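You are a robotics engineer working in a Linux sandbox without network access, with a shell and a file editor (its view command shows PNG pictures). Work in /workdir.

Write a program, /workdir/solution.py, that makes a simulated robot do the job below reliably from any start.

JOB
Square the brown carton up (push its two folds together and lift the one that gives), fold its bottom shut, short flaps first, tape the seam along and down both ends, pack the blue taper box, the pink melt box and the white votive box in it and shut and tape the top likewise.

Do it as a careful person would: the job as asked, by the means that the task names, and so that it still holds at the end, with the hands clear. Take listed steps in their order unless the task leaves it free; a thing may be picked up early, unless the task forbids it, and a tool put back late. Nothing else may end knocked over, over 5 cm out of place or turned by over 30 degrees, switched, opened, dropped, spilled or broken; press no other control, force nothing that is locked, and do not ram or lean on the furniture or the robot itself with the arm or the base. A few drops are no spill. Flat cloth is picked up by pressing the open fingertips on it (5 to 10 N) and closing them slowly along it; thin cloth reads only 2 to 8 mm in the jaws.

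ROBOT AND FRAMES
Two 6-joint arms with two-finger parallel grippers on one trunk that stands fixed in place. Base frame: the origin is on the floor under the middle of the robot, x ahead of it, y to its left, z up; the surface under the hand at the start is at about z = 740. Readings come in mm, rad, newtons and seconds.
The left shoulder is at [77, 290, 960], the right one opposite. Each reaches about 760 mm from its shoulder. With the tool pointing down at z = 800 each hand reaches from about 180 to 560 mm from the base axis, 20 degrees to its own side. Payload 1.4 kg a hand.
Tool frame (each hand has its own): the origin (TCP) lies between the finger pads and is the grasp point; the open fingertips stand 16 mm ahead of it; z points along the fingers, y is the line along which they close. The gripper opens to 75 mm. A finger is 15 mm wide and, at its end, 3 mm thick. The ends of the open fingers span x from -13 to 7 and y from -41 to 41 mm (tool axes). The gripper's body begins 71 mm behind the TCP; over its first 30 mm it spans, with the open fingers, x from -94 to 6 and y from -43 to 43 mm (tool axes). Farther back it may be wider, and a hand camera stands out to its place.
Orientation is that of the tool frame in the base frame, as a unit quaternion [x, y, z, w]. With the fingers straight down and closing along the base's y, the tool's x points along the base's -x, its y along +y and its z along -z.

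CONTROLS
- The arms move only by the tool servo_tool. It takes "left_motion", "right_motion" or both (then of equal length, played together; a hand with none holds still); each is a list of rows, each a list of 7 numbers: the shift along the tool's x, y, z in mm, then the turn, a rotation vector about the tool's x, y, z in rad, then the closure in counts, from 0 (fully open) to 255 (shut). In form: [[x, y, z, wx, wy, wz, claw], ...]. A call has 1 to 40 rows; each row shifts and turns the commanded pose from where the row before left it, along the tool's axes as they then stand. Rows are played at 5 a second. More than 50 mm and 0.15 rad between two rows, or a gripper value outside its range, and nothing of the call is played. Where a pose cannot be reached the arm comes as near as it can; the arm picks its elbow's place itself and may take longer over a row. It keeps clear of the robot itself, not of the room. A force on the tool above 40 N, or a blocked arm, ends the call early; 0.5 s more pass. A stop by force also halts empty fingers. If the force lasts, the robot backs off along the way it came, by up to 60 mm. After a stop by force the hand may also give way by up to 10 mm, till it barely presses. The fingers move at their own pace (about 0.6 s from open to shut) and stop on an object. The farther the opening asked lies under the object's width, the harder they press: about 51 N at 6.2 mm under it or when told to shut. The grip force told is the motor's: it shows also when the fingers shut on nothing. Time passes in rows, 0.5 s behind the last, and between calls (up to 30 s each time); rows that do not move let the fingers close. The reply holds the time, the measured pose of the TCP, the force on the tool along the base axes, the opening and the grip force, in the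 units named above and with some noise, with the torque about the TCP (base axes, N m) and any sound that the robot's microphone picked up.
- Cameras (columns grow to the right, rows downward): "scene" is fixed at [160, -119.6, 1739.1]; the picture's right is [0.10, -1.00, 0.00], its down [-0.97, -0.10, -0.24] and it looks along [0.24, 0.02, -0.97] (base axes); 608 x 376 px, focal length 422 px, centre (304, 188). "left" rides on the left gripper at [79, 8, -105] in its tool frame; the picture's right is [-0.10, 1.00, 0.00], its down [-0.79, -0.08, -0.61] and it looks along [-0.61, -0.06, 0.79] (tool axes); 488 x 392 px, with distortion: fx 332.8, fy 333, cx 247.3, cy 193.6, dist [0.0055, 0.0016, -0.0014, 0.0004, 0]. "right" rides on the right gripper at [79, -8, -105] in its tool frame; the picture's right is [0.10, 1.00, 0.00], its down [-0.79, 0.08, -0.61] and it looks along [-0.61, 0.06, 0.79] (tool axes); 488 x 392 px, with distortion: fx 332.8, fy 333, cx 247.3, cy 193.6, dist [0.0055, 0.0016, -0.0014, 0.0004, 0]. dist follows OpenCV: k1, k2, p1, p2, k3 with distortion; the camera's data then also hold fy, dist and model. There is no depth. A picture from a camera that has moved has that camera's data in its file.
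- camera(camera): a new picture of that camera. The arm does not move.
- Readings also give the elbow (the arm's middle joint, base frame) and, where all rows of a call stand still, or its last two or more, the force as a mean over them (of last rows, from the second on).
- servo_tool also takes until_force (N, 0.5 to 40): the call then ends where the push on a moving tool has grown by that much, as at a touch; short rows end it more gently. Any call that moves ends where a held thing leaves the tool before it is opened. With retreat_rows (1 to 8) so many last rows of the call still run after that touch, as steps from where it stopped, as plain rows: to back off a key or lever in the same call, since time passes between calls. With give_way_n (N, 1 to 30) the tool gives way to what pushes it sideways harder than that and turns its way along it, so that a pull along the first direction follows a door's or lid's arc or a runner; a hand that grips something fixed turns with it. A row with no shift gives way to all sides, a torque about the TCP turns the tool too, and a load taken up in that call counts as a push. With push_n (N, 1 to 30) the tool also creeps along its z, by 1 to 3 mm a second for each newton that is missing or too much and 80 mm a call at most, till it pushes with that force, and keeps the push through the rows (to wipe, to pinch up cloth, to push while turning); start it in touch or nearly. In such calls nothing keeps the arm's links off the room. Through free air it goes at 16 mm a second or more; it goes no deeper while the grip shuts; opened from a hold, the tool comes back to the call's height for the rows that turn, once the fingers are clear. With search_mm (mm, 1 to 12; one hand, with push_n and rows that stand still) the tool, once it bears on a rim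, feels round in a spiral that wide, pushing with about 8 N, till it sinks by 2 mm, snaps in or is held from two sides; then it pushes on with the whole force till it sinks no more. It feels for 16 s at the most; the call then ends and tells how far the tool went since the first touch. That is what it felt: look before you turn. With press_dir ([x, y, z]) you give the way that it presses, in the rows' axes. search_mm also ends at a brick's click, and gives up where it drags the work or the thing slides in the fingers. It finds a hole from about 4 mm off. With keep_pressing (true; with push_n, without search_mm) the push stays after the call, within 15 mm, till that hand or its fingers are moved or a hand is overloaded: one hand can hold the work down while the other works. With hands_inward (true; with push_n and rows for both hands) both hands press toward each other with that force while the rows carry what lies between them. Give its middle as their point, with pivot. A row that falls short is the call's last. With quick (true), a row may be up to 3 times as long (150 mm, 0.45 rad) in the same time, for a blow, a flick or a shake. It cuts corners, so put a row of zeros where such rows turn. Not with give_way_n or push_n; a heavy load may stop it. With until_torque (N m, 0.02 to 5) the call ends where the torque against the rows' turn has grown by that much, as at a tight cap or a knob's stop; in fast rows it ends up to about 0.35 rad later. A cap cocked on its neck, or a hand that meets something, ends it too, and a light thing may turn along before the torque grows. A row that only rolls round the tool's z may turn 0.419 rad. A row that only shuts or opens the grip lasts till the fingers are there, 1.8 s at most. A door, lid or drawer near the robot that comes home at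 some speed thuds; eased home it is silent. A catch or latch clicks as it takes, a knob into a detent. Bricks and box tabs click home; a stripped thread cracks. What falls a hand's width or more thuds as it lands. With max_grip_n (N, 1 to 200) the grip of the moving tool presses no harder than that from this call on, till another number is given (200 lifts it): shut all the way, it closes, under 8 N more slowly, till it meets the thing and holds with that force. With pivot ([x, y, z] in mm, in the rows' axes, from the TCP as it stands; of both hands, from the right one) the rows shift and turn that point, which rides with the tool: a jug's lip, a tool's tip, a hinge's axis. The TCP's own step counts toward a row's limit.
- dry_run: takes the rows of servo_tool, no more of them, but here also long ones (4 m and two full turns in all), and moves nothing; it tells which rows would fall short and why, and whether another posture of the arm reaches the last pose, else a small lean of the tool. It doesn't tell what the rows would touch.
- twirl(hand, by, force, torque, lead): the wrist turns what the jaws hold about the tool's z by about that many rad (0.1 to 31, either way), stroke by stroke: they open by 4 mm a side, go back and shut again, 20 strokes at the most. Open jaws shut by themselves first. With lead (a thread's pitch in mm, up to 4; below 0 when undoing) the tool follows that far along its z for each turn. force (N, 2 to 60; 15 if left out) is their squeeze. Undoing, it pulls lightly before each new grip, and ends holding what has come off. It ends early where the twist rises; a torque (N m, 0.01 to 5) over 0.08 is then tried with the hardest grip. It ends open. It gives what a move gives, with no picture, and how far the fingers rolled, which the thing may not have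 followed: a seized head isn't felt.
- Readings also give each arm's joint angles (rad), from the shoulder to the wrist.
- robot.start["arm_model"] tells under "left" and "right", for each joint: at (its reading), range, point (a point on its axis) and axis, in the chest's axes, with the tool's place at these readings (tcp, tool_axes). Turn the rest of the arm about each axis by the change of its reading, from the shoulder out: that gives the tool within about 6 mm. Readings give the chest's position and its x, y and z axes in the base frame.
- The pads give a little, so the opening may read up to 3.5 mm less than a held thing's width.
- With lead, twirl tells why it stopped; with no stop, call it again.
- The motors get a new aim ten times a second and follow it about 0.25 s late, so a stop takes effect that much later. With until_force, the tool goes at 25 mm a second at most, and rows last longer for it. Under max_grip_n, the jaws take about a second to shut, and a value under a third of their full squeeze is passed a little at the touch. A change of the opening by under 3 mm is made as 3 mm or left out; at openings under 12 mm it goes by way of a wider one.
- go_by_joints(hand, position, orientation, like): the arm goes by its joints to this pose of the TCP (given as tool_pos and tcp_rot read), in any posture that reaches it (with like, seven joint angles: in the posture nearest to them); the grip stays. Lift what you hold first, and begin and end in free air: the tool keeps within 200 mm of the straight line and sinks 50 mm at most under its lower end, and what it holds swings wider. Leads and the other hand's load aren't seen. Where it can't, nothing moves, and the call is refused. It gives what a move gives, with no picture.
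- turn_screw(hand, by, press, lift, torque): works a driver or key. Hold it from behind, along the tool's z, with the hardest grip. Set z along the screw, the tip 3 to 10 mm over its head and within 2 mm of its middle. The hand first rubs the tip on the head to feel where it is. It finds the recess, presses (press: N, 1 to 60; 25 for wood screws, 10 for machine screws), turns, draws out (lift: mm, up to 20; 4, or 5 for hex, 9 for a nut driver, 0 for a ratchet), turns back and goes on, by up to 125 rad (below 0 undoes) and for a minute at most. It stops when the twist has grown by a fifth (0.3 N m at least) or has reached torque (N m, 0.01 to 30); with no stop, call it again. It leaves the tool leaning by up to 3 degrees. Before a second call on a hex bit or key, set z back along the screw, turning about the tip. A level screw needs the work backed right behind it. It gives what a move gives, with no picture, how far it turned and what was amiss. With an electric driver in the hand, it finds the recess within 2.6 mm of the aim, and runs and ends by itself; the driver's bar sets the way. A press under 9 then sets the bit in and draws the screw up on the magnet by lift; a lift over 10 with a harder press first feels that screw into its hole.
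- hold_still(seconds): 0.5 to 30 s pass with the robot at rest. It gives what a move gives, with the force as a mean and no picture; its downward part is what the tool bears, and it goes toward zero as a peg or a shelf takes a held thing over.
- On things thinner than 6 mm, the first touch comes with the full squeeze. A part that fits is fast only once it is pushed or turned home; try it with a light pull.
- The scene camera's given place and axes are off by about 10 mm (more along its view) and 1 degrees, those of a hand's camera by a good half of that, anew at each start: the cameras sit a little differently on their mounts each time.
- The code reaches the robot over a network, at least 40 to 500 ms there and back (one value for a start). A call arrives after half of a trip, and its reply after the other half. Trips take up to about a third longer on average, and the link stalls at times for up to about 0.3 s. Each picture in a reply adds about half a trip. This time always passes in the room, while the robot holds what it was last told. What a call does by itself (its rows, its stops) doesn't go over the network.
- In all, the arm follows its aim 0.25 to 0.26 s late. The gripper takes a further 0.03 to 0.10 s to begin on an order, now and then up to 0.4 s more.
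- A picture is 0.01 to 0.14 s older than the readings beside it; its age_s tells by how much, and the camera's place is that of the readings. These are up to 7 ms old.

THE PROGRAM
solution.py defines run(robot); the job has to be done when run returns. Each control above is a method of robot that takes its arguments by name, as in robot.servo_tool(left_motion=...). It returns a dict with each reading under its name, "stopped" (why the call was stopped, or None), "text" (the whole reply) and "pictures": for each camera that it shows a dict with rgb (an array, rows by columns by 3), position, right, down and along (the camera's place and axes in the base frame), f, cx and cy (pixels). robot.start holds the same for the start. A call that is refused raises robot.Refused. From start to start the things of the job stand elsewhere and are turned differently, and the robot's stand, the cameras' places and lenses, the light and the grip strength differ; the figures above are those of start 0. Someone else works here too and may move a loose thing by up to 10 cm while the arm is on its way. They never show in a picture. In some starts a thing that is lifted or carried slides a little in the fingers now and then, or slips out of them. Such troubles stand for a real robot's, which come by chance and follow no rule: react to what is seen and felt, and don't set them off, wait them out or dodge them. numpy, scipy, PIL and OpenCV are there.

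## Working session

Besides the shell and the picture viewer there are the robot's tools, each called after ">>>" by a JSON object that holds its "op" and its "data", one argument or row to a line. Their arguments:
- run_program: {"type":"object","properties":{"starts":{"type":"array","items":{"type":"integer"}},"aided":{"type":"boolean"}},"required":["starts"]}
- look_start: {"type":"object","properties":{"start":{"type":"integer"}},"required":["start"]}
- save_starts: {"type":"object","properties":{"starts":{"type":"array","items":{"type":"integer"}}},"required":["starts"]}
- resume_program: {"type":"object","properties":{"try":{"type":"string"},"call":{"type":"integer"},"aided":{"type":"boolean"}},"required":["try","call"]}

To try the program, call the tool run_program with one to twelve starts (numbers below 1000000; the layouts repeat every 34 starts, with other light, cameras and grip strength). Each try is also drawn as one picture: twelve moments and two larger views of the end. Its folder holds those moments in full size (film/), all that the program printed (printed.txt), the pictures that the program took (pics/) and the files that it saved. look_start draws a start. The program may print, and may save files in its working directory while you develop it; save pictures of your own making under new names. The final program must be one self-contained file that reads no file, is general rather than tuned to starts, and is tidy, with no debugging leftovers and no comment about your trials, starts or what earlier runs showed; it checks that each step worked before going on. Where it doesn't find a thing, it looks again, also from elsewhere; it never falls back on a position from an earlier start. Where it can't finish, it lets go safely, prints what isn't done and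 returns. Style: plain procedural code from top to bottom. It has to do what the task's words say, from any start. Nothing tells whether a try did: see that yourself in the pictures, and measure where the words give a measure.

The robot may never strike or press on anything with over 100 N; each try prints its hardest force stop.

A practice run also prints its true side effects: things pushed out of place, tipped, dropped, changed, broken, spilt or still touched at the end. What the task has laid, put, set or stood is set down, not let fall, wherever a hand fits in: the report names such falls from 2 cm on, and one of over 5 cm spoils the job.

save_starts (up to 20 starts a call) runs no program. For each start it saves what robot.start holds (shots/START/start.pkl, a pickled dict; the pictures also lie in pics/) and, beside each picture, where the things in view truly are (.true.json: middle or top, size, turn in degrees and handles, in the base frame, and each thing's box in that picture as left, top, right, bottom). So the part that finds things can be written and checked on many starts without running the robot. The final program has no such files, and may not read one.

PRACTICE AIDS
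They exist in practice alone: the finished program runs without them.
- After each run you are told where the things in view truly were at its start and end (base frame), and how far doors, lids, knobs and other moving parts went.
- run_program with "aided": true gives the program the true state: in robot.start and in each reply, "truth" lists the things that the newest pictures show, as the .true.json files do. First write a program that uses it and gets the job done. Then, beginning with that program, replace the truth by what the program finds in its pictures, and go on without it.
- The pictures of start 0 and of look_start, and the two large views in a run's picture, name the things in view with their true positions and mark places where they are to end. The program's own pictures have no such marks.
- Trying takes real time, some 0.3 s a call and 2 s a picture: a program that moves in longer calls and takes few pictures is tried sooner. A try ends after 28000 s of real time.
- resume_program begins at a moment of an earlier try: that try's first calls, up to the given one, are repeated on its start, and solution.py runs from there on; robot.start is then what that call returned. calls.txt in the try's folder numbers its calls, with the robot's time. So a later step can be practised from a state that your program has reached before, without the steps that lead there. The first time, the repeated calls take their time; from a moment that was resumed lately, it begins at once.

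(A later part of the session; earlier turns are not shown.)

```bash
cd /workdir; cat src/c_steps.py
```

```text
# ---------------------------------------------------------------- the carton




def sides(carton):
    """Directions along the standing carton (toward the left arm) and across it (toward the robot)."""
    return heading(carton['yaw']), heading(carton['yaw'] + 90)


def hinge(carton, name):
    """Middle of an upper flap's crease and the way in which the flap folds."""
    along, across = sides(carton)
    sign = 1 if name.startswith('near') else -1
    top = vec(*carton['middle'][:2], carton['rim'])
    if name.endswith('end'):
        return top + along * sign * LENGTH / 2 - Z * BOARD, -sign * heading(carton['yaw'] + carton['shear'])
    return top + heading(carton['yaw'] + 90 + carton['shear']) * sign * WIDTH / 2, -sign * across


def drag_flat(flat, middle, yaw):
    """Slides the flat carton with a fingertip of each hand pressing on it."""
    def spot(hand, share):
        turned = flat['yaw'] + wrap(yaw - flat['yaw']) * share
        return flat['middle'] + (middle - flat['middle']) * share + about(Z, turned) @ spots[hand]

    def touch(hand, share, height, force=None, offset=0):
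        point = spot(hand, share) + Z * height + offset
        out = heading(bearing(point - shoulder(hand)))
        return way(point, nearest(hand, point, frame(-Z, -out)), force, 0)

    across = about(Z, -(flat['yaw'] + wrap(yaw - flat['yaw']) / 2)) @ Y
    across = across * min(125 / max(abs(across[0]), 1e-3), 100 / max(abs(across[1]), 1e-3))
    spots = dict(left=across, right=-across)
    for hand in HANDS:
        travel(hand, touch(hand, 0, 50))
    move({hand: [touch(hand, 0, 14)] for hand in HANDS})
    play({hand: [touch(hand, 0, 9, -Z * 3), touch(hand, 0, 9, -Z * 8)] for hand in HANDS}, shift=5)
    lag = {hand: level(place(hand)) - level(spot(hand, 0)) for hand in HANDS}
    for shares in ((0.25, 0.5), (0.75, 1), (1,), (1,)):
        missing = {hand: level(spot(hand, shares[-1]) + lag[hand]) - level(place(hand)) for hand in HANDS}
        if shares == (1,) and max(map(norm, missing.values())) < 8:
            break
        for hand in HANDS:
            adopt(hand, [Z])
        play({hand: [touch(hand, share, 9, unit(missing[hand]) * 2.5 - Z * 8, lag[hand]) for share in shares] for hand in HANDS}, shift=12)
    for hand in HANDS:
        adopt(hand, [Z])
    tips = {hand: place(hand) + Z * 45 for hand in HANDS}
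    play({hand: [way(tips[hand], nearest(hand, tips[hand], pose(hand)[1]))] for hand in HANDS}, shift=15)
    park()


def pin_lower_layer(flat):
    """Stands the left fingertip on the lower flap, where it outreaches the upper one or that has risen from it."""
    right, ahead = heading(flat['yaw']), heading(flat['yaw'] + 90)
    tilt = 38 if flat['open'] > 17 else 30
    pin = frame(right * sin(14) - Z * cos(tilt) + ahead * sin(tilt), ahead * 0.42 - right)
    edge = flat['middle'] - right * 60 - ahead * (DEPTH / 2 + FLAP)
    if flat['open'] > 17:
        travel('left', way(edge - ahead * 25 + Z * 50, pin, gap=0))
        move(dict(left=[way(edge + ahead * 6 + Z * 20, pin)]))
        play(dict(left=[way(edge + ahead * 13 + Z * 3.5, pin, -Z * force) for force in (2, 7, 14)]), shift=6)
        return edge + ahead * 13 + Z * 3.5, pin

    spot = flat['middle'] - right * 50 + ahead * 45
    down = nearest('right', spot + Z * 45, frame(-Z - right * 0.45, right))
    travel('right', way(spot + Z * 75, down, gap=0))
    travel('left', way(edge - ahead * 20 + Z * 50, pin, gap=0))
    move(dict(left=[way(edge - ahead * 20 + Z * 17, pin)], right=[way(spot + Z * 18, down)]))
    foot = edge - ahead * 20 + Z * 3
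    play(dict(left=[way(foot, pin, -Z * force) for force in (3, 8, 12)],
              right=[way(spot + Z * 9, down, -Z * force) for force in (3, 10, 19)]), shift=6)
    pressed = place('left')[2]
    play(dict(left=[way(foot, pin, -Z * 4), way(foot, pin, -Z * 1.5)]))
    edge[2] = place('left')[2]
    adopt('left', [Z])
    play(dict(left=[way(edge - ahead * 6, pin, -Z), way(edge, pin, ahead * 3.5 - Z / 2)]), shift=4)
    edge = edge + ahead * ((place('left') - edge) @ ahead)
    for attempt in range(4):
        adopt('left', [ahead])
        play(dict(left=[way(edge + Z * 7 + ahead * 4, pin, ahead * 3.5 + Z)]), shift=3)
        if place('left')[2] - edge[2] > 5:
            break
    play(dict(left=[way(edge + Z * 5 + ahead * 6, pin, ahead * 4)]), shift=5)
    seat = edge + Z * 3.5 + ahead * 6
    play(dict(left=[way(seat, pin, ahead * push - Z * force) for push, force in ((4, 2), (4.5, 5), (4, 8), (2.5, 14))]), shift=3)
    say('    dz', place('left')[2] - pressed)
    lift_off('right', 40)
    return (seat, pin) if 1.5 < place('left')[2] - pressed < 6.5 else None


def square_up(flat):
    """Holds the lower layer down with a fingertip, pushes the far fold toward the other and lifts it."""
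    right, ahead = heading(flat['yaw']), heading(flat['yaw'] + 90)
    crease = flat['middle'] + right * 35

    def fold(angle, force=0.0, out=0, up=0):
        radius = np.interp(angle, [0, 15, 45], [148, 148, 132]) + out
        lean = np.interp(angle, [0, 15, 60], [25, 25, 50])
        point = crease + right * radius * cos(angle) + Z * (radius * sin(angle) + up)
        R = frame(-right * sin(lean) - Z * cos(lean), -ahead) @ about(Z, np.interp(angle, [75, 120], [0, -35]))
        return way(point - ahead * np.interp(angle, [15, 90], [55, 62]), R, -right * force, 0)

    def lift(*stations):
        for angle, force in stations:
            hold = way(seat, pin, ahead * 1.5 + right * min(angle / 15, 3) - Z * min(14 + angle / 6, 19))
            if not play(dict(right=[fold(angle, force)], left=[hold]), shift=7, rest=0):
                return False
        return place('left')[2] > foot[2] - 3.5 and norm(place('left') - foot) < 25

    def show(tag): say('    ', tag, ints(10 * (place('left') - foot)), ints(place('right')), end=''); state()
    seated = pin_lower_layer(flat)
    if seated:
        (seat, pin), foot = seated, place('left')
        first = flat['open'] - 4 if flat['open'] > 17 else 0
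        travel('right', fold(first, out=22, up=45))
        move(dict(right=[fold(first, out=22, up=0 if first else 12)]))
        if not first:
            play(dict(right=[fold(0, out=20, up=-2)]), shift=8)
            play(dict(right=[fold(0, 2, out=-4), fold(0, 4, out=-4)]), shift=6); show('touch')
            crease = crease + right * ((place('right') - crease) @ right - 148)
            adopt('right', [right, Z])
            play(dict(right=[fold(*step) for step in ((0, 4.5), (4, 4.5), (8, 4.5), (16, 4))]), shift=6)
        reached = first
        for angles in ((25, 35), (45, 55), (65, 75), (85, 95), (105, 115, 125), (135, 143, 150)):
            if angles[-1] > first:
                good = lift(*[(angle, np.interp(angle, [25, 45], [3, 1.5])) for angle in angles if angle > first]); show(angles[-1])
                reached = angles[-1]
                if not good:
                    break
        play(dict(right=[fold(angle) for angle in range(reached, reached // 3, -10)]), shift=15)
        p, R = pose('right')
        move(dict(right=[(p + right * 20 + Z * 10, R), (p + right * 40 + Z * 30, R), (p + right * 60 + Z * 60, R)]), rest=0)
    p, R = pose('left')
    move(dict(left=[(p + Z * 12, R), (p + Z * 28 - ahead * 22, R), (p + Z * 90 - ahead * 28 - right * 60, R)]), rest=0)


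def stand_up(edge, inward, middle, yaw, tall, camera):
    """Takes the lying carton by the edge of its upper flap and stands it with that flap on top.

    `inward` points from that edge into the carton; the flap ends on the carton's side toward `yaw`.
    """
    def hold(crease, azimuth, pitch, back=0, gap=None):
        down = heading(azimuth) * cos(pitch) - Z * sin(pitch)
        side = heading(azimuth + 90 * camera)
        fingers = down * cos(30) - side * sin(30)
        return way(crease - down * 42 + side * 15 - fingers * back, frame(fingers, side), gap=gap, on=0 * TIP)

    start, azimuth = edge + inward * FLAP, bearing(inward)
    end = vec(*middle[:2], TABLE + tall) + heading(yaw) * (WIDTH / 2 + 2)
    travel('right', hold(start + Z * 10, azimuth, 26, 105, 75))
    move(dict(right=[hold(start - Z * 20, azimuth, 26, 70)]))
    move(dict(right=[hold(start - Z * 16, azimuth, 26, 40), hold(start - Z * 8, azimuth, 26)]))
    play(dict(right=[hold(start - Z * 4, azimuth, 26, gap=37), hold(start, azimuth, 26, gap=0)]), rest=4, max_grip_n=200)
    state('pinched')
    path = []
    for share, pitch, height in ((0.05, 40, 225), (0.2, 60, 248), (0.4, 85, tall + 49), (0.6, 96, tall + 24), (1, 96, tall + 14)):
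        crease = level(start + (end - start) * share) + Z * height
        path.append(hold(crease, azimuth + wrap(yaw - azimuth) * share, pitch))
    play(dict(right=path), shift=20)
    play(dict(right=[hold(end, yaw, 92)]), shift=8)
    grip('right', 45)
    lift_off('right', 75)


def carry(carton, middle, yaw):
    """Slides the open carton to another place, holding it by its near long flap."""
    def hold(share, up=0, gap=None):
        turned = carton['yaw'] + wrap(yaw - carton['yaw']) * share
        point = (level(carton['middle'] + (middle - carton['middle']) * share) + heading(turned + 90) * (WIDTH / 2 + 2)
                 + Z * (carton['rim'] - TABLE + 48 + up))
        return way(point, nearest('right', point, frame(-Z, camera * heading(turned)), 0 * TIP), gap=gap, on=0 * TIP)

    camera = np.sign(heading(carton['yaw'] + wrap(yaw - carton['yaw']) / 2) @ (shoulder('right') - middle))
    travel('right', hold(0, 65, 56))
    move(dict(right=[hold(0)]))
    if grip('right', 0) > 1:
        move(dict(right=[hold(0.5, 2), hold(1, 2)]), shift=15)
        press_on(dict(right=[hold(1, 2)]))
    grip('right', 40)
    lift_off('right', 75)


def nip(point, yaw, tilt, roll, gap, out=0, force=0, lift=0):
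    """Waypoints for both hands with their fingertips on the carton's long walls, on either side of a point."""
    along, ways = heading(yaw), {}
    for hand, outward in (('left', np.cross(along, Z)), ('right', np.cross(Z, along))):
        tip = point + outward * (WIDTH / 2 + BOARD + 3 + out)
        R = frame(-outward * cos(tilt) - Z * sin(tilt), Z * sin(roll) + along * cos(roll))
        ways[hand] = [way(tip, nearest(hand, tip, R, margin=5 + tilt / 6), Z * lift - outward * force, gap)]
    return ways


def align(carton, middle, yaw):
    """Slides and turns the closed carton between the open fingers of both hands."""
    start, end = carton['middle'] + Z * 115, middle + Z * 115
    for hand in HANDS:
        travel(hand, nip(start + Z * 25, carton['yaw'], 30, 90, 60, 40)[hand][0])
    move(nip(start, carton['yaw'], 30, 90, 60, 12))
    for turned, shifted in ((0, 0), (0.33, 0), (0.67, 0), (1, 0.2), (1, 1)):
        play(nip(start + (end - start) * shifted, carton['yaw'] + (yaw - carton['yaw']) * turned, 30, 90, 60, 0, 5), shift=10, rest=0)
    play(nip(end, yaw, 30, 90, 60), shift=5)
    move(nip(end + Z * 10, yaw, 30, 90, 60, 40))


def turn_over(carton):
    """Nips the carton under its middle of mass, lifts it, lets it swing over and sets it down."""
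    yaw = carton['yaw']
    point = carton['middle'] + heading(yaw) * 2
    def show(t):
        snap('scene'); T = DEV['seen']; r = vec(*DEV['truth']['brown carton']['centre'])
        say('  ', t, ints(place('left')), ints(place('right')), ints(LINK['now']['left_ft_force']), ints(LINK['now']['right_ft_force']), ints(r), DEV['truth']['brown carton']['yaw'], DEV['truth']['brown carton']['tilt'], [(k[13:], ints(T[k]['centre'])) for k in T if k.endswith(('left wall', 'right wall'))])
    move(nip(point + Z * 125, yaw, 14, 0, 0, 35))
    move(nip(point + Z * 80, yaw, 9, 0, 0, 10))
    for force in (2, 11):
        play(nip(point + Z * 80, yaw, 9, 0, 0, 0, force), shift=5)
    show('nipped')
    for up, tilt, roll in ((130, 9, 0), (175, 9, 0), (175, 9, 45), (175, 9, 90), (140, 9, 95), (112, 11, 95), (98, 15, 95), (80, 17, 95)):
        play(nip(point + Z * up, yaw, tilt, roll, 0, 0, 11, 0.7 * (up > 120)), shift=8, turn=0.08); show((up, roll))
    play(nip(point + Z * 95, yaw, 17, 95, 0), shift=5)
    move(nip(point + Z * 125, yaw, 25, 90, 0, 45), shift=15); show('free')


def lift_off(hand, rise):
    """Raises the hand straight up."""
    point, R = place(hand), pose(hand)[1]
    move({hand: [way(point + Z * up, nearest(hand, point + Z * up, R)) for up in (rise / 3, rise * 2 / 3, rise)]})


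RAMP = vec(-25, 0, -3)   # on the sloping back of the shut fingers


def fold_flap(hand, carton, name):
    """Presses a standing flap over by its edge with the sloping back of the fingers, then flat with their tips."""
    crease, inward = hinge(carton, name)
    short = name.endswith('end')
    if not short:
        crease = crease + sides(carton)[0] * 25

    def at(point, tilt, force=None, on=RAMP):
        return way(point, nearest(hand, point, frame(-Z * cos(tilt) - inward * sin(tilt), -inward), on), force, 0, on)

    def edge(angle):
        return crease + inward * (76 * sin(angle) - 2 * cos(angle)) + Z * (76 * cos(angle) + 2 * sin(angle))

    tilt = 37 if short else 33
    travel(hand, at(edge(0) - inward * 8 + Z * 34, tilt))
    move({hand: [at(edge(0) - inward * 8 + Z * 10, tilt)]})
    for angle, push, press in ((0, 1, 4), (14, 2, 8), (28, 2, 8), (42, 2, 8), (56, 1, 8), (70, 0, 9)):
        press_on({hand: [at(edge(angle), tilt, inward * push - Z * press)]}, shift=8)
    tip = level(place(hand)) + Z * (crease[2] - TABLE)
    for up, lean, press in ((8, 5, 10), (0, 11, 11), (-10, 17, 10), (-16, 22, 8))[:4 if short else 2]:
        adopt(hand, [Z])
        play({hand: [at(tip + Z * up, tilt - lean, -Z * press, TIP)]}, shift=8)
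    move({hand: [at(tip + Z * 15 - inward * 5, 20, -Z * 2, TIP), at(tip + Z * 45 - inward * 12, 20, None, TIP),
                 at(tip + Z * 105 - inward * 15, 15, None, TIP)]}, shift=10, rest=0)


def crease_flap(carton, name):
    """Squeezes a half-folded short flap toward the inside of its wall, so that it stays down."""
    crease, inward = hinge(carton, name)
    across = unit(np.cross(Z, inward))
    across = across * np.sign(across @ sides(carton)[1])

    def at(outer, gap, up, press=0):
        point = crease + inward * (gap / 2 - outer) + across * 42 + Z * up
        return way(point, nearest('right', point, frame(across * 0.08 - Z, across)), -Z * press, gap)

    travel('right', at(15, 58, 95))
    move(dict(right=[at(15, 58, 50)]))
    for step in ((15, 58, 28, 2), (15, 58, 8, 6), (14, 57, -12, 7), (9, 50, -30, 6), (6, 44, -44, 4)):
        adopt('right', [Z])
        play(dict(right=[at(*step)]), shift=8)
    for gap in (34, 24):
        adopt('right', [Z])
        play(dict(right=[at(5, gap, -46, 3)]), rest=3, max_grip_n=25)
    move(dict(right=[at(6, 36, -44, 2), at(8, 44, -30, 1), at(10, 50, -10), at(12, 52, 30), at(12, 52, 100)]), shift=10, rest=0)


def shove_contents(carton, spread=True):
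    """Pushes the upper boxes from the far end under the near flap, out of the far flap's way."""
    crease, inward = hinge(carton, 'far end')
    across = sides(carton)[1]

    def at(inside, height, lean, gap=0, push=0):
        point = level(crease + inward * inside + across * 34) + Z * height
        R = frame(across * 0.08 - Z * cos(lean) - inward * sin(lean), across)
        return way(point, nearest('right', point, R), inward * push, gap)

    travel('right', at(45, 200, 15))
    move(dict(right=[at(30, 140, 25), at(12, 95, 28)])); state('above')
    move(dict(right=[at(7, 70, 28), at(7, 52, 28)])); snap('right'); state('in')
    for step in ((16, 54, 24, 20, 1), (26, 58, 22, 45, 1), (40, 62, 20, 75, 1)) if spread else ((30, 52, 20, 0, 2), (55, 52, 10, 0, 3), (80, 52, 5, 0, 3)):
        press_on(dict(right=[at(*step)]), shift=6, rest=2); snap('right'); state(str(step))
    move(dict(right=[at(50, 75, 10, 20), at(55, 130, 5, 0), at(55, 200, 5)]), shift=15)


def hold_shut(carton):
    """Presses both long flaps flat with the left fingers astride the seam, and keeps them so."""
    along = sides(carton)[0]
    point = vec(*carton['middle'][:2], carton['rim']) + along * 55
    R = frame(-along * sin(35) - Z * cos(35), along)
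    travel('left', way(point + Z * 100, R, gap=75))
    move(dict(left=[way(point + Z * 60, R)]))
    for height, gap, force in ((42, 70, 4), (30, 58, 10), (18, 46, 12), (8, 40, 13), (4, 40, 15)):
        press_on(dict(left=[way(point + Z * height, R, -Z * force, gap)]), shift=8, rest=2)


# ---------------------------------------------------------------- the boxes

WEIGHTS = dict(blue=1.5, pink=1.2, white=1.5)


def on_box(box, grasp, up=0.0, gap=None):
    """The left fingers astride a box; the grasp gives their place along it, their height and their tilt."""
    ahead, height, pitch = grasp
    along = heading(box['yaw'])
    point = box['middle'] + along * ahead + Z * (height + up)
    R = frame(along * sin(pitch) - Z * cos(pitch), along)
    return way(point, nearest('left', point, R, weights=(3, 1, 3), margin=5), gap=gap)


def seek_box(name):
    spots = (ROOM.get(name, dict(middle=(400, 150)))['middle'], (380, 380), (600, 100), (400, -100))
    ROOM[name] = seek(name + ' box', partial(find_box, name=name), 'left', spots)


def within_reach(box):
    return on_box(box, (0, 10, 0), 30)[1][2, 2] < -cos(7)


def hook_box(box):
    """Draws a box nearer with the fingertips behind its far side."""
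    length, width, height = SIZES[box['name']]
    out = heading(bearing(box['middle'] - shoulder('left')))
    along, across = (v * np.sign(v @ out) for v in (heading(box['yaw']), heading(box['yaw'] + 90)))
    home = unit(vec(ROOM['front'] + 100, ROOM['left'] - 170, TABLE) - box['middle'])
    if along @ home < -cos(25) and norm(box['middle'] + along * length / 2 - level(shoulder('left'))) < 685:
        spot, pull = box['middle'] + along * (length / 2 + 20), -along
    else:
        spots = [box['middle'] - along * back + across * (width / 2 + 20) for back in np.linspace(0, length / 2 - 16, 5)]
        spot = min(spots, key=lambda spot: max(norm(spot - level(shoulder('left'))), 700))
        pull = unit(home - across)

    def at(pulled, up):
        point = spot + pull * pulled + Z * up
        return way(point, nearest('left', point, frame(-Z, -out), weights=(1, 1, 0.5), margin=5), gap=0)

    travel('left', at(25, height + 45))
    move(dict(left=[at(0, height + 12), at(0, height - 14), at(100, height - 16), at(92, height + 10), at(95, height + 60)]), shift=12)


def take_box(name, ahead=0, pitch=0):
    """Picks a box up from the table and gives the grasp; it looks again and draws the box nearer as it has to."""
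    length, width, height = SIZES[name]
    grasp = ahead, max(height - 20, 9), pitch
    for _ in range(10):
        box = ROOM[name]
        if within_reach(box):
            travel('left', on_box(box, (60, height + 80, 0), gap=75))
            ROOM[name] = find_box(shoot('left'), name, box['middle'], 110) or box; diag_box(name, 'hover')
            if ROOM[name] is not box and norm(ROOM[name]['middle'] - box['middle']) > 25:
                continue
        if ROOM[name] is box:
            if not within_reach(box):
                hook_box(box)
            seek_box(name); diag_box(name, 'sought')
            continue
        box = ROOM[name]
        travel('left', on_box(box, grasp, 45, min(75, width + 22)))
        move(dict(left=[on_box(box, grasp)]), shift=15)
        if abs(grip('left', 0, 25) - width) < 6:
            (p, R), along = pose('left'), heading(box['yaw'])
            inside = [(*(R.T @ (box['middle'] + along * share * (length / 2 - 22) + Z * height / 2 - p)), 32) for share in (-1, 0, 1)]
            HAND['left'].update(load=(Z * WEIGHTS[name], np.array(inside[1][:3])), held=inside)
            tip = place('left') - box['middle']
            taken = tip @ along, tip[2], math.degrees(math.asin(R[:, 2] @ along))
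            if move(dict(left=[on_box(box, taken, 70)]), shift=15) and opening('left') > width - 6:
                return taken
        let_go(75)
        lift_off('left', 70)
    raise Trouble('the %s box could not be picked up' % name)


def let_go(gap):
    HAND['left'].update(load=None, held=[])
    grip('left', gap)


def lay_box(box, grasp):
    travel('left', on_box(box, grasp, 60))
    move(dict(left=[on_box(box, grasp, 12), on_box(box, grasp, -1)]), shift=12)
    let_go(SIZES[box['name']][1] + 12)
    move(dict(left=[on_box(box, grasp, 65)]))
    ROOM[box['name']] = box


def clear_boxes(first):
    """Lines the boxes up along the table's front edge, from `first` to the left, out of the carton's way."""
    end = first + sum(size[0] + 25 for size in SIZES.values()) - 25
    for name in sorted(SIZES, key=lambda name: norm(ROOM[name]['middle'] - shoulder('left'))):
        middle = vec(ROOM['front'] + 66, end - SIZES[name][0] / 2, TABLE)
        end -= SIZES[name][0] + 25
        lay_box(dict(name=name, middle=middle, yaw=90 if middle[1] < shoulder('left')[1] else 270), take_box(name))


def pack_box(box, grasp, carton, first=None):
    """Lowers the held box to its place in the carton; it may go down at `first` and slide over from there."""
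    start = box if first is None else dict(box, middle=first)
    clear = carton['rim'] + FLAP + 20 - box['middle'][2]
    travel('left', on_box(start, grasp, clear)); snap('left'); state('over')
    for up in np.linspace(clear, 6, 5)[1:]:
        move(dict(left=[on_box(start, grasp, up)]), shift=12); snap('left'); state('up %d' % up)
    if first is not None:
        move(dict(left=[on_box(box, grasp, 5)]), shift=8)
    move(dict(left=[on_box(box, grasp, 0)]), shift=8)
    let_go(box, grasp); snap('left', 'scene'); state('laid')
    for up in np.linspace(0, clear, 4)[1:]:
        move(dict(left=[on_box(box, grasp, up)]), shift=15, rest=0)


# ---------------------------------------------------------------- the tape gun
# Its frame: origin in the roller, x along the handle toward the roller, y toward the roll of tape.

def on_handle(back, tilt, camera, up=0):
    """Where the tool holds the handle, in the gun's frame; camera is 1 for the camera toward the roller."""
    return vec(-back, 35, up), frame(vec(sin(tilt), 0, -cos(tilt)), camera * vec(cos(tilt), 0, sin(tilt)))


def holding(gun, grasp, back=0, gap=None):
    R = gun[1] @ grasp[1]
    return way(gun[0] + gun[1] @ grasp[0] - R[:, 2] * back, R, gap=gap, on=0 * TIP)


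def shift_gun(gun, goal):
    """Lays the gun down in another pose."""
    grasp = on_handle(205, 0, -1)
    travel('right', holding(gun, grasp, 75, 60))
    move(dict(right=[holding(gun, grasp)]))
    grip('right', 0)
    play(dict(right=[holding(gun, grasp, 22), holding(goal, grasp, 22)]))
    play(dict(right=[holding(goal, grasp)]), shift=10)
    grip('right', 60)
    lift_off('right', 90)


def take_gun(gun):
    grasp = on_handle(210, 20, 1, 6)
    travel('right', holding(gun, grasp, 90, 60))
    move(dict(right=[holding(gun, grasp)]))
    grip('right', 0)
    inside = [(*(grasp[1].T @ (vec(x, y, 0) - grasp[0])), r) for x, y, r in ((-280, 35, 22), (-109, 62, 60), (-50, 20, 32), (0, 0, 28))]
    HAND['right'].update(load=(Z * 4, np.array(inside[1][:3])), held=inside)
    p, R = holding(gun, grasp)[:2]
    play(dict(right=[(p + Z * 90, R)]))
    return grasp


def lay_gun(gun, grasp):
    p, R = holding(gun, grasp)[:2]
    travel('right', (p + Z * 70, R))
    move(dict(right=[(p + Z * 15, R)]))
    HAND['right'].update(load=None, held=[])
    play(dict(right=[(p, R)]), shift=6)
    grip('right', 60)
    move(dict(right=[holding(gun, grasp, 90)]))


def steady(carton):
    """Moves the left hand from the seam onto the far long flap, where it holds the carton down."""
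    along, across = sides(carton)
    point, R = place('left'), pose('left')[1]
    move(dict(left=[way(point, R), way(point + Z * 25 + along * 10, R, gap=0)]), shift=10)
    point = vec(*carton['middle'][:2], carton['rim'] + BOARD / 2) + along * 45 - across * 58
    R = nearest('left', point, frame(-0.45 * along + 0.5 * across - 0.7 * Z, along))
    move(dict(left=[way(point + Z * 25, R), way(point + Z * 6, R)]))
    play(dict(left=[way(point, R, -Z * 4)]))
    adopt('left', [Z])
    play(dict(left=[way(point, R, -Z * force) for force in (9, 14, 18)]))


def tape_seam(carton, grasp):
    """Rolls tape up the far end, along the seam and down the near end, and cuts it."""
    along, across = sides(carton)
    top = vec(*carton['middle'][:2], carton['rim'] + BOARD / 2)
    roller = grasp[1].T @ -grasp[0]
    wall, deck = LENGTH / 2 + BOARD + 12.5, 12.5

    def at(ahead, up, slope, push=0.0, press=0.0):
        nose = -(along * cos(slope) + Z * sin(slope))
        R = frame(np.cross(nose, Z * cos(slope) - along * sin(slope)), nose) @ grasp[1]
        return way(top + along * ahead + Z * up, R, along * push - Z * press, on=roller)

    def show(station):
        P = place('right', roller) - top; say('   #%d' % DEV['n'], station, ints((P @ along, P @ across, P[2])), ints(10 * vec((top - top0) @ along, (top - top0) @ across, (top - top0)[2])), end='')
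        t = DEV['seen'].get('green tape gun'); c = true_carton()
        if t:
            G = pose('right')[1] @ grasp[1].T; d = vec(*t['centre']) - place('right', roller) - G @ vec(-141, 52, 0); say(' true', ints((d @ along, d @ across, d[2])), ints(((c['middle'] - top0) @ along, (c['middle'] - top0) @ across, c['yaw'] - carton['yaw'])), end='')
        say(); keep()

    def roll(*stations):
        for station in stations:
            adopt('right', [along, Z], roller)
            play(dict(right=[at(*station)]), shift=6, turn=0.05); show(station)

    def fly(*stations):
        for station in stations:
            move(dict(right=[at(*station)]), shift=8); show(station)

    def beyond(direction, distance):
        return direction * ((place('right', roller) - top) @ direction - distance)

    top0 = top
    travel('right', at(-wall - 10, 45, 84))
    move(dict(right=[at(-wall - 10, 22, 84)])); snap('left', 'scene'); show('look')
    fly((-wall - 32, 10, 86), (-wall - 32, -55, 86), (-wall - 25, -55, 86))
    roll((-wall, -55, 86, 1), (-wall, -55, 86, 3.5))
    shift = beyond(along, -wall + 2); top = top + shift
    roll((-wall, -55, 86, 4.5), (-wall, -37, 86, 4.5, -1), (-wall, -19, 86, 4.5, -1), (-wall - 3, -8, 85), (-wall - 3, 24, 80))
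    fly((-84, 24, 76)); snap('left')
    roll((-84, deck, 76, 0, 2), (-84, deck, 76, 0, 4))
    top = top + beyond(Z, deck)
    roll((-84, deck, 76, 0, 5), (-62, deck, 78, 1, 5), (-40, deck, 78, 1, 5)); snap('left')
    steady(carton)
    for ahead, slope in ((-15, 75), (15, 68), (45, 55), (65, 45), (78, 38)):
        roll((ahead, deck, slope, 0, 5))
        top = top + beyond(Z, deck - 2) * 0.7
    snap('left', 'scene')
    top = top - shift * 0.35
    for ahead in (86, 93, 99, 105):
        if (place('right', roller) - top) @ along < 93:
            roll((ahead, deck, 36, 0, 5))
    snap('left', 'scene')
    roll((96, deck + 3, 36))
    fly((96, deck + 6, 36), (wall + 12, deck + 4, 34), (wall + 12, -13, 34))
    roll((wall, -13, 34, -1.5), (wall, -13, 34, -3.5))
    top = top + beyond(along, wall - 2); snap('left')
    roll((wall, -13, 34, -4.5), (wall, -32, 34, -4.5, 1), (wall, -52, 34, -4.5, 1), (wall, -52, 48, -3), (wall + 20, -52, 50))
    fly((wall + 20, 50, 50))
```

```bash
cd /workdir; cat src/b_vision.py src/b_vision2.py src/b_vision3.py
```

```text
# ---------------------------------------------------------------- pictures

def shoot(name):
    """A new picture with its camera's data."""
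    view = call('camera', camera=name)['pictures'][name]
    image = np.asarray(view['rgb'], np.float32)
    lens = np.array([[view['f'], 0, view['cx']], [0, view.get('fy', view['f']), view['cy']], [0, 0, 1]])
    if any(view.get('dist', ())):
        image = cv2.undistort(image, lens, vec(*view['dist']))
    given = vec(*view['position']), np.column_stack([view['right'], view['down'], view['along']])
    camera = dict(name=name, image=image, lens=lens, given=given, reading=reading(name) if name in HANDS else None)
    camera = placed(camera, ARM[name]['errors'] if name in HANDS else ROOM.get('scene errors', EXACT))
    camera['tint'] = tints(camera)
    return dict(camera, shown=1 - arms_in(camera))


def placed(camera, errors):
    """The camera where it truly is, with these errors of its mount and of its arm."""
    spot, axes = camera['given']
    shift, turn = errors[-6:-3], matrix(np.radians(errors[-3:]))
    if camera['name'] not in HANDS:
        return dict(camera, place=spot + shift, axes=turn @ axes)
    q, p, R = camera['reading']
    true_p, true_R = corrected(camera['name'], q, p, R, errors)
    return dict(camera, place=true_p + true_R @ (R.T @ (spot - p) + shift), axes=true_R @ turn @ R.T @ axes)


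def project(camera, points):
    rays = (np.asarray(points, float) - camera['place']) @ camera['axes'] @ camera['lens'].T
    return rays[..., :2] / np.maximum(rays[..., 2:], 1)


def overhead(camera, image, middle, half, step):
    """The camera turned to look straight down on a square about a point, with `step` mm to a pixel."""
    size, axes = int(2 * half / step) + 1, np.diag([1.0, -1.0, -1.0])
    ray = (middle - camera['place']) @ axes
    lens = np.array([[ray[2], 0, half - ray[0]], [0, ray[2], half - ray[1]], [0, 0, step]]) / step
    warp = lens @ axes @ camera['axes'] @ np.linalg.inv(camera['lens'])
    return dict(place=camera['place'], axes=axes, lens=lens, image=cv2.warpPerspective(image, warp, (size, size)))


def outline(camera, solids):
    """A mask of what some convex solids, each given by its corners, cover in the picture."""
    mask = np.zeros(camera['image'].shape[:2], np.uint8)
    for corners in solids:
        pixels = np.clip(project(camera, corners) * 16, -1e5, 1e5).round().astype(np.int32)
        cv2.fillConvexPoly(mask, cv2.convexHull(pixels), 1, shift=4)
    return mask


def widened(mask, pixels):
    return cv2.dilate(mask, cv2.getStructuringElement(cv2.MORPH_ELLIPSE, (2 * pixels + 1,) * 2))


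def tones(rgb):
    """Logarithms of brightness, of red over green and of blue over green."""
    red, green, blue = np.moveaxis(np.log(rgb + 4), -1, 0)
    return np.stack([np.log(rgb.mean(axis=-1) + 4), red - green, blue - green], axis=-1)


def tints(camera):
    """The picture's tones, counted from the table's light grey."""
    values = tones(overhead(camera, camera['image'], vec(500, 0, TABLE), 560, 8)['image']).reshape(-1, 3)
    values = values[(values[:, 0] > 4.2) & (np.abs(values[:, 1:]) < 0.2).all(axis=1)]
    grey = np.median(values, axis=0) if len(values) else vec(5, 0, 0)
    for width in (0.08, 0.05, 0.04, 0.04):
        weights = np.exp(-(((values - grey) / (6 * width, width, width)) ** 2).sum(axis=1))
        grey = (weights @ values + 1e-6 * grey) / (weights.sum() + 1e-6)
    return (tones(camera['image']) - grey).astype(np.float32)


TINTS = dict(card=(-0.4, 0.22, -0.33), blue=(-0.55, -0.41, 0.46), pink=(0.05, 0.38, 0.11), green=(-0.65, -0.47, -0.33),
             orange=(-0.45, 0.41, -0.72), wood=(0.1, 0.14, -0.3), dark=(-1.3, 0, 0), table=(0, 0, 0))


def likeness(tint, wanted, others):
    """From 1, where the picture has one of the wanted tints, to -1, where it has one of the others."""
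    def away(choices):
        return np.min([np.linalg.norm((tint - np.float32(c)) * np.float32([0.25, 1, 1]), axis=-1) for c in choices], axis=0)
    return np.clip((away(others) - away(wanted)) / 0.15, -1, 1)


def arms_in(camera):
    """A mask of what the arms hide."""
    masks = {hand: np.zeros(camera['image'].shape[:2], np.uint8) for hand in HANDS}
    for hand in HANDS:
        middles, radii = balls(hand, joints(hand), opening(hand))
        for middle, radius in zip(middles, radii):
            depth = (middle - camera['place']) @ camera['axes'][:, 2]
            if depth > radius:
                pixel = np.clip(project(camera, middle), -1e4, 1e4).astype(int).tolist()
                cv2.circle(masks[hand], pixel, int(camera['lens'][0, 0] * (radius + 8) / depth), 1, -1)
    if camera['name'] in HANDS:
        tint = cv2.blur(camera['tint'], (3, 3))
        dark = (np.linalg.norm(tint[..., 1:], axis=-1) < 0.16) & (tint[..., 0] < -0.55)
        masks[camera['name']] &= widened(cv2.erode(np.uint8(dark), np.ones((5, 5))), 5)
    return masks['left'] | masks['right']


def whiteness(tint, spread):
    """From 1, where the picture is brighter than the table about it, to -1; print does not count."""
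    grey = np.linalg.norm(tint[..., 1:], axis=-1)
    table = ((grey < 0.05) & (np.abs(tint[..., 0]) < 0.22)).astype(np.float32)
    around = cv2.blur(tint[..., 0] * table, (spread, spread)) / (cv2.blur(table, (spread, spread)) + 0.02)
    bright = cv2.morphologyEx(cv2.GaussianBlur(tint[..., 0], (3, 3), 0), cv2.MORPH_CLOSE, np.ones((spread // 60 * 2 + 3,) * 2))
    return np.clip(np.minimum((bright - around - 0.13) / 0.08, (0.19 - cv2.blur(grey, (3, 3))) / 0.05), -1, 1)


def signs(camera, colour):
    """From 1, where the picture shows this colour, over 0, where it is hidden, to -1."""
    if colour == 'white':
        return whiteness(camera['tint'], 201 if camera['name'] in HANDS else 101) * camera['shown']
    others = [tint for name, tint in TINTS.items() if name != colour and (name != 'wood' or camera['name'] == 'scene')]
    return likeness(camera['tint'], [TINTS[colour]], others) * camera['shown']


def locate(camera, evidence, shape, guess, reach, yaws, loose=(), rim=0.0):
    """The pose (x, y, yaw and what else is loose) in which a shape covers the evidence best, and how well it does.

    It is sought within `reach` of the guess, in the given turns from it; `rim` weighs a clear margin round it.
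    """
    def view(at, margin, step):
        corners = np.vstack(shape(*at))
        middle = (corners.min(axis=0) + corners.max(axis=0)) / 2
        plain = overhead(camera, evidence[:1, :1], middle, 0, 1)
        return overhead(camera, evidence, middle, np.linalg.norm(project(plain, corners), axis=1).max() + margin, step)

    def pattern(top, at, step):
        inside = outline(top, shape(*at))
        return inside * np.float32(1 + rim) - rim * widened(inside, round(12 / step)) if rim else inside

    guess = vec(*guess)
    wide, narrow, best = view(guess, reach + 16, 4), view(guess, 16, 4), (-np.inf, guess)
    for yaw in yaws:
        at = guess + np.eye(len(guess))[2] * yaw
        scores = cv2.matchTemplate(wide['image'], np.float32(pattern(narrow, at, 4)), cv2.TM_CCORR)
        _, score, _, spot = cv2.minMaxLoc(scores)
        at[:2] += (spot + narrow['lens'][:2, 2] - wide['lens'][:2, 2]) * (4, -4)
        best = max(best, (score, at), key=lambda pair: pair[0])

    def fitness(at):
        strain = sum(((value - usual) / give) ** 2 for value, usual, give in zip(at[3:], guess[3:], loose))
        return cv2.mean(top['image'] * pattern(top, at, step))[0] * top['image'].size * step ** 2 - 100 * strain

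    at = best[1]
    for step, strides in ((2, (8, 4, 2)), (0.8, (1, 0.5))):
        top = view(at, 30, step)
        score = fitness(at)
        for stride in strides:
            for _ in range(12):
                before, first = score, at
                for change in [*np.diag(vec(1, 1, 0.6, *[1] * len(loose)) * stride), None]:
                    change = at - first if change is None else change
                    for trial in (at + change, at - change):
                        if (value := fitness(trial)) > score:
                            at, score = trial, value
                            break
                if score == before:
                    break
    inside = outline(top, shape(*at))
    margin = widened(inside, 15) - widened(inside, 4)
    return at, (cv2.mean(top['image'], inside)[0], -cv2.mean(top['image'], margin)[0], score)


# ---------------------------------------------------------------- the shapes of things

LENGTH, WIDTH, DEPTH, FLAP, BOARD = 210.0, 150.0, 101.0, 75.0, 3.5
SIZES = {'blue': (165, 48, 26), 'pink': (105, 52, 34), 'white': (125, 44, 40)}
CUBE = np.array([(a, b, c) for a in (0, 1) for b in (0, 1) for c in (0, 1)], float)


def slab(corner, *edges):
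    return corner + CUBE @ np.array(edges)


def box_shape(name, x, y, yaw, low=0, base=TABLE):
    length, width, height = SIZES[name]
    along, across = heading(yaw) * length, heading(yaw + 90) * width
    return [slab(vec(x, y, base + low) - (along + across) / 2, along, across, Z * (height - low))]


def lying_shape(x, y, yaw, angle):
    """The carton on its side, opened by an angle; x and y are its middle when it is flat."""
    right, ahead = heading(yaw), heading(yaw + 90)
    fold, rise = vec(x, y, TABLE + BOARD) - right * (LENGTH + WIDTH) / 2, right * cos(angle) + Z * sin(angle)
    out, long, short = Z * cos(angle) - right * sin(angle), ahead * (DEPTH + 2 * FLAP), ahead * (DEPTH + 2 * FLAP - 2 * BOARD)
    return [slab(fold - long / 2, right * LENGTH, long, -Z * BOARD),
            slab(fold - long / 2 + rise * WIDTH, right * LENGTH, long, Z * BOARD),
            slab(fold - short / 2, rise * WIDTH, short, out * BOARD),
            slab(fold - short / 2 + right * LENGTH, rise * WIDTH, short, -out * BOARD)]


def standing_shape(rim, x, y, yaw, shear, *bends):
    """The carton's walls and upper flaps; these are bent in by their angles: near end, far end, near side, far side."""
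    along, across, solids = heading(yaw), heading(yaw + 90 + shear), []
    for bend, (out, side) in zip(bends, ((along * LENGTH, across * WIDTH), (-along * LENGTH, across * WIDTH),
                                         (across * WIDTH, along * LENGTH), (-across * WIDTH, along * LENGTH))):
        high = rim - TABLE - BOARD * (norm(side) < norm(out))
        normal, foot = unit(out - side * (side @ out) / (side @ side)), vec(x, y, TABLE) + (out - side) / 2
        solids += [slab(foot - unit(side) * 2, side + unit(side) * 4, Z * high, normal * BOARD),
                   slab(foot + Z * high + unit(side) * 3, side - unit(side) * 6, (Z * cos(bend) - normal * sin(bend)) * FLAP,
                        (normal * cos(bend) + Z * sin(bend)) * BOARD)]
    if rim < TABLE + DEPTH + FLAP / 2:
        solids.append(slab(vec(x, y, TABLE) - (along * LENGTH + across * WIDTH) / 2, along * LENGTH, across * WIDTH, Z))
    return solids


def gun_shape(x, y, yaw):
    """The tape gun's green hub and handle; x and y are the middle of the hub."""
    along, across = heading(yaw), heading(yaw + 90)
    hub = [vec(x, y, TABLE + 56) + heading(turn) * 37 for turn in range(0, 360, 15)]
    return [np.array(hub), slab(vec(x, y, TABLE + 12) - along * 191 - across * 38, along * 130, across * 22, Z * 34)]


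# ---------------------------------------------------------------- calibration

EYE, GAZE = vec(79, 0, -105), unit(vec(-0.49, 0, 0.88))   # a hand's camera, and a line just over its fingertips
APEX = vec(5, 0, 15)                                      # the end of the shut fingers as that camera sees it
ARM_SPREAD = vec(1.2, 0.8, 0.8, 3.5, 2.5, 1.3, 20, 20, 20, 3.5, 3.5, 3.5, 0.5, 0.5, 0.5)
SCENE_SPREAD = vec(7, 7, 12, 0.8, 0.8, 0.7)


def viewpoint(hand, target, distance, lean, turn):
    """A posture in which the hand's camera looks at a point, leaning by a vector and with its top toward a bearing."""
    R = frame(lean - Z, heading(turn)) @ frame(GAZE, X).T
    return best_posture(hand, target, R, EYE + GAZE * distance, (1, 1, 1), 8)


def viewpoints(hand, target, count):
    """Free postures, as unlike each other as may be, in which the hand's camera looks at a point."""
    out, found = bearing(target - shoulder(hand)), []
    for distance, side, turn in product((300, 420, 540), range(-120, 121, 30), (-110, -40, 40, 110)):
        if distance > 500 and len(found) > 3 * count:
            break
        q = viewpoint(hand, target, distance, heading(out + side) * distance / 520, out + 180 + turn)
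        p, R = forward(hand, q)[:2]
        aimed = unit(target - p - R @ EYE) @ R @ GAZE > cos(10)
        if aimed and p[0] < 540 and p[2] > TABLE + 100 and q[2] > 0.55 and q[1] > -0.5 and clearance(hand, q, 0) > 60:
            found.append(q)
    chosen = found[:1]
    while len(chosen) < min(count, len(found)):
        chosen.append(max(found, key=lambda q: min(norm((q - other) * (2, 1, 1, 1, 1.5, 0.6)) for other in chosen)))
    return sorted(chosen, key=lambda q: q[5])


def find_apex(cameras):
    """The pixel where the shut fingers end, from pictures of one hand's camera before changing backgrounds."""
    _, p, R = cameras[0]['reading']
    u, v = project(placed(cameras[0], EXACT), p + R @ APEX).astype(int)
    bright = np.percentile([camera['image'].mean(axis=2) for camera in cameras], 70, axis=0)
    window = cv2.GaussianBlur(bright, (3, 3), 0)[v - 40:v + 50, u - 50:u + 50]
    dark = window < (np.percentile(window[-15:], 8) + np.percentile(window[:15], 20)) / 2
    labels = cv2.connectedComponents(np.uint8(dark))[1]
    rows, columns = np.nonzero(labels == np.bincount(labels[-5:][dark[-5:]], minlength=1).argmax())
    return vec(columns[rows < rows.min() + 8].mean() + u - 50, rows.min() + v - 40)


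def find_edges(camera, evidence, solids, reach):
    """Points of the solids' outline, its normals there and the pixels where the evidence shows that edge cleanly."""
    covered, points, normals = outline(camera, solids), [], []
    for corners in solids:
        pixels = project(camera, corners)
        hull = cv2.convexHull(np.float32(pixels), returnPoints=False).ravel()
        for a, b in zip(hull, np.roll(hull, -1)):
            count = int(norm(corners[b] - corners[a]) / 12)
            for share in (np.arange(count) + 1) / (count + 1):
                points.append(corners[a] + (corners[b] - corners[a]) * share)
                normals.append(unit(pixels[b] - pixels[a])[::-1] * (1, -1))
    points, normals, offsets = np.array(points), np.array(normals), np.arange(-reach, reach + 0.1, 0.5)
    lines = np.float32(project(camera, points)[:, None] + normals[:, None] * offsets[:, None])
    profiles = cv2.remap(evidence, lines, None, cv2.INTER_LINEAR)
    outer = ~cv2.remap(covered, lines, None, cv2.INTER_NEAREST)[:, len(offsets) // 2 + 4].astype(bool)
    step = np.clip(np.cumsum(profiles, axis=1).argmax(axis=1), 6, len(offsets) - 8)
    near = np.take_along_axis(profiles, step[:, None] + np.arange(-6, 8), axis=1)
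    clean = outer & (near[:, :3].min(axis=1) > 0.4) & (near[:, -3:].max(axis=1) < -0.6)
    shift = offsets[step] + 0.25 + np.clip(near / 0.5, -1, 1).sum(axis=1) / 4
    return points[clean], normals[clean], (project(camera, points) + normals * shift[:, None])[clean]


def calibrate(cameras, flat):
    """Finds the errors of both arms and of all cameras from their pictures of the flat carton.

    Gives the share of the pictures that the result explains.
    """
    spread = np.r_[ARM_SPREAD, ARM_SPREAD, SCENE_SPREAD, 30, 30, 3]
    middle, solids = vec(*flat[:2], TABLE), lying_shape(*flat)
    own = {hand: [camera for camera in cameras if camera['name'] == hand] for hand in HANDS}
    apex = {hand: find_apex(own[hand]) for hand in HANDS}
    home = {hand: posture(hand, level(shoulder(hand)) + vec(390, 0, 36), frame(-Z, -X)) for hand in HANDS}

    def errors(x, name):
        return dict(left=x[:15], right=x[15:30], scene=x[30:36])[name]

    def from_carton(x, camera):
        """The camera, moved so that it sees the carton as the errors x have it."""
        camera, back = placed(camera, errors(x, camera['name'])), about(Z, -x[38])
        return dict(camera, place=middle + back @ (camera['place'] - middle - vec(*x[36:38], 0)), axes=back @ camera['axes'])

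    def gaps(x):
        return [((project(from_carton(x, camera), points) - pixels) * normals).sum(axis=1)
                for camera, (points, normals, pixels) in zip(cameras, edges)]

    def misfit(scaled, width):
        x, parts = scaled * spread, [scaled]
        parts += [np.arctan(gap / width) * width * 0.26 for gap in gaps(x)]
        for hand in HANDS:
            camera = placed(own[hand][0], errors(x, hand))
            p, R = corrected(hand, *camera['reading'], errors(x, hand))
            parts.append(np.arctan((project(camera, p + R @ APEX) - apex[hand]) / 12) * 18)
            parts.append((forward(hand, home[hand], errors(x, hand))[0] - forward(hand, home[hand], EXACT)[0]) / 4)
        return np.concatenate(parts)

    edges, x, evidences = [], 0 * spread, [signs(camera, 'card') for camera in cameras]
    for camera, evidence in zip(cameras, evidences):
        seen = locate(camera, evidence, lying_shape, flat, 60, (-6, 0, 6), (0.5,))[0]
        points, normals, pixels = find_edges(camera, evidence, lying_shape(*seen), 14)
        edges.append(((points - vec(*seen[:2], TABLE)) @ about(Z, seen[2] - flat[2]) + middle, normals, pixels))
    for width, reach in ((12, 22), (4, 12), (2, 8), (2, 8)):
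        x = least_squares(misfit, x / spread, args=(width,), max_nfev=8).x * spread
        edges = [find_edges(from_carton(x, camera), evidence, solids, reach) for camera, evidence in zip(cameras, evidences)]
    for hand in HANDS:
        ARM[hand]['errors'] = errors(x, hand)
        adopt(hand)
    ROOM['scene errors'] = errors(x, 'scene')
    DEV['x'], DEV['gaps'], DEV['apex'] = x, gaps(x), apex
    return np.mean([np.sum(np.abs(gap) < 2.5) > 15 for gap in gaps(x)])


# ---------------------------------------------------------------- finding things

def find_flat(camera):
    guess = (480, -100, -90, 2)
    (x, y, yaw, angle), fit = locate(camera, signs(camera, 'card'), lying_shape, guess, 300, range(-90, 90, 6), (2,), 0.5)
    return dict(middle=vec(x, y, TABLE), yaw=yaw, open=2) if min(fit) > 0.3 else None


def find_lying(camera, flat):
    """The carton on its side, near where it lay, however far it is open."""
    evidence = signs(camera, 'card')
    fits = [locate(camera, evidence, lying_shape, (*flat['middle'][:2], flat['yaw'], angle), 110, range(-24, 25, 6), (30,), 0.5)
            for angle in (4, 40, 65, 88)]
    (x, y, yaw, angle), fit = max(fits, key=lambda found: found[1][2])
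    DEV['fit'] = fit[:2]
    return dict(middle=vec(x, y, TABLE), yaw=yaw, open=abs(angle)) if min(fit) > 0.2 else None


def find_box(camera, name, near=(500, 100), reach=400):
    """A box on the table; its yaw points toward the left arm."""
    shape = partial(box_shape, name, low=39 * (name == 'white'))
    (x, y, yaw), fit = locate(camera, signs(camera, name), shape, (*near[:2], 0), reach, range(0, 180, 10), (), 0.7)
    toward = bearing(shoulder('left') - vec(x, y, 0))
    DEV['fit'] = fit[:2]
    return dict(name=name, middle=vec(x, y, TABLE), yaw=toward + wrap(yaw - toward, 180)) if min(fit) > 0.25 else None


def find_gun(camera, near=(500, -300), reach=400):
    (x, y, yaw), fit = locate(camera, signs(camera, 'green'), gun_shape, (*near[:2], 0), reach, range(0, 360, 10), (), 0.5)
    DEV['fit'] = fit[:2]
    return dict(middle=vec(x, y, TABLE), yaw=wrap(yaw)) if min(fit) > 0.3 else None


def find_standing(camera, carton):
    """The standing carton, near where it is expected and with its flaps as they are expected."""
    guess = (*carton['middle'][:2], carton['yaw'], carton['shear'], *carton['bends'])
    loose = (carton['give'], *(2 if bend in (0, 90) else 8 for bend in carton['bends']))
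    at, fit = locate(camera, signs(camera, 'card'), partial(standing_shape, carton['rim']), guess, 120, range(-30, 31, 6), loose, 0.5)
    DEV['fit'], DEV['at'] = fit[:2], at
    return dict(carton, middle=vec(*at[:2], TABLE), yaw=at[2], shear=at[3]) if min(fit) > 0.2 else None


def seek(what, find, hand, spots):
    """Looks for a thing with the scene camera, and then with a hand's camera from above some spots."""
    park()
    found = find(shoot('scene'))
    for spot in spots:
        if not found:
            out = bearing(level(spot) - shoulder(hand))
            travel(hand, forward(hand, viewpoint(hand, level(spot), 480, heading(out) * 0.35, out + 180))[:2])
            found = find(shoot(hand))
    if not found:
        raise Trouble('the %s was not found' % what)
    return found


def measure_table(camera, solids):
    """The table's front edge, and where other things than these solids begin on the left."""
    tint = cv2.blur(camera['tint'], (3, 3))
    bare = (np.linalg.norm(tint[..., 1:], axis=-1) < 0.06) & (tint[..., 0] > -0.45) & (tint[..., 0] < 0.2)
    known = camera['shown'] * (1 - widened(outline(camera, solids), 5))
    ground = overhead(camera, np.float32((2 * bare - 1) * known), vec(500, 0, TABLE), 480, 4)['image']
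    x, y = np.meshgrid(np.arange(20, 981, 4), np.arange(480, -481, -4))
    rise = np.minimum(ground[:, 3:], -ground[:, :-3]).clip(0).sum(axis=0)
    front = x[0, np.argmax(np.convolve(rise, (1, 2, 1), 'same') * (np.abs(x[0, :-3] - 310) < 150))] + 6
    taken = cv2.morphologyEx(np.uint8(ground < -0.5), cv2.MORPH_OPEN, np.ones((7, 7))) > 0
    return front, y[taken & (x > front + 60) & (x < front + 290) & (y > 0)].min(initial=480)
```

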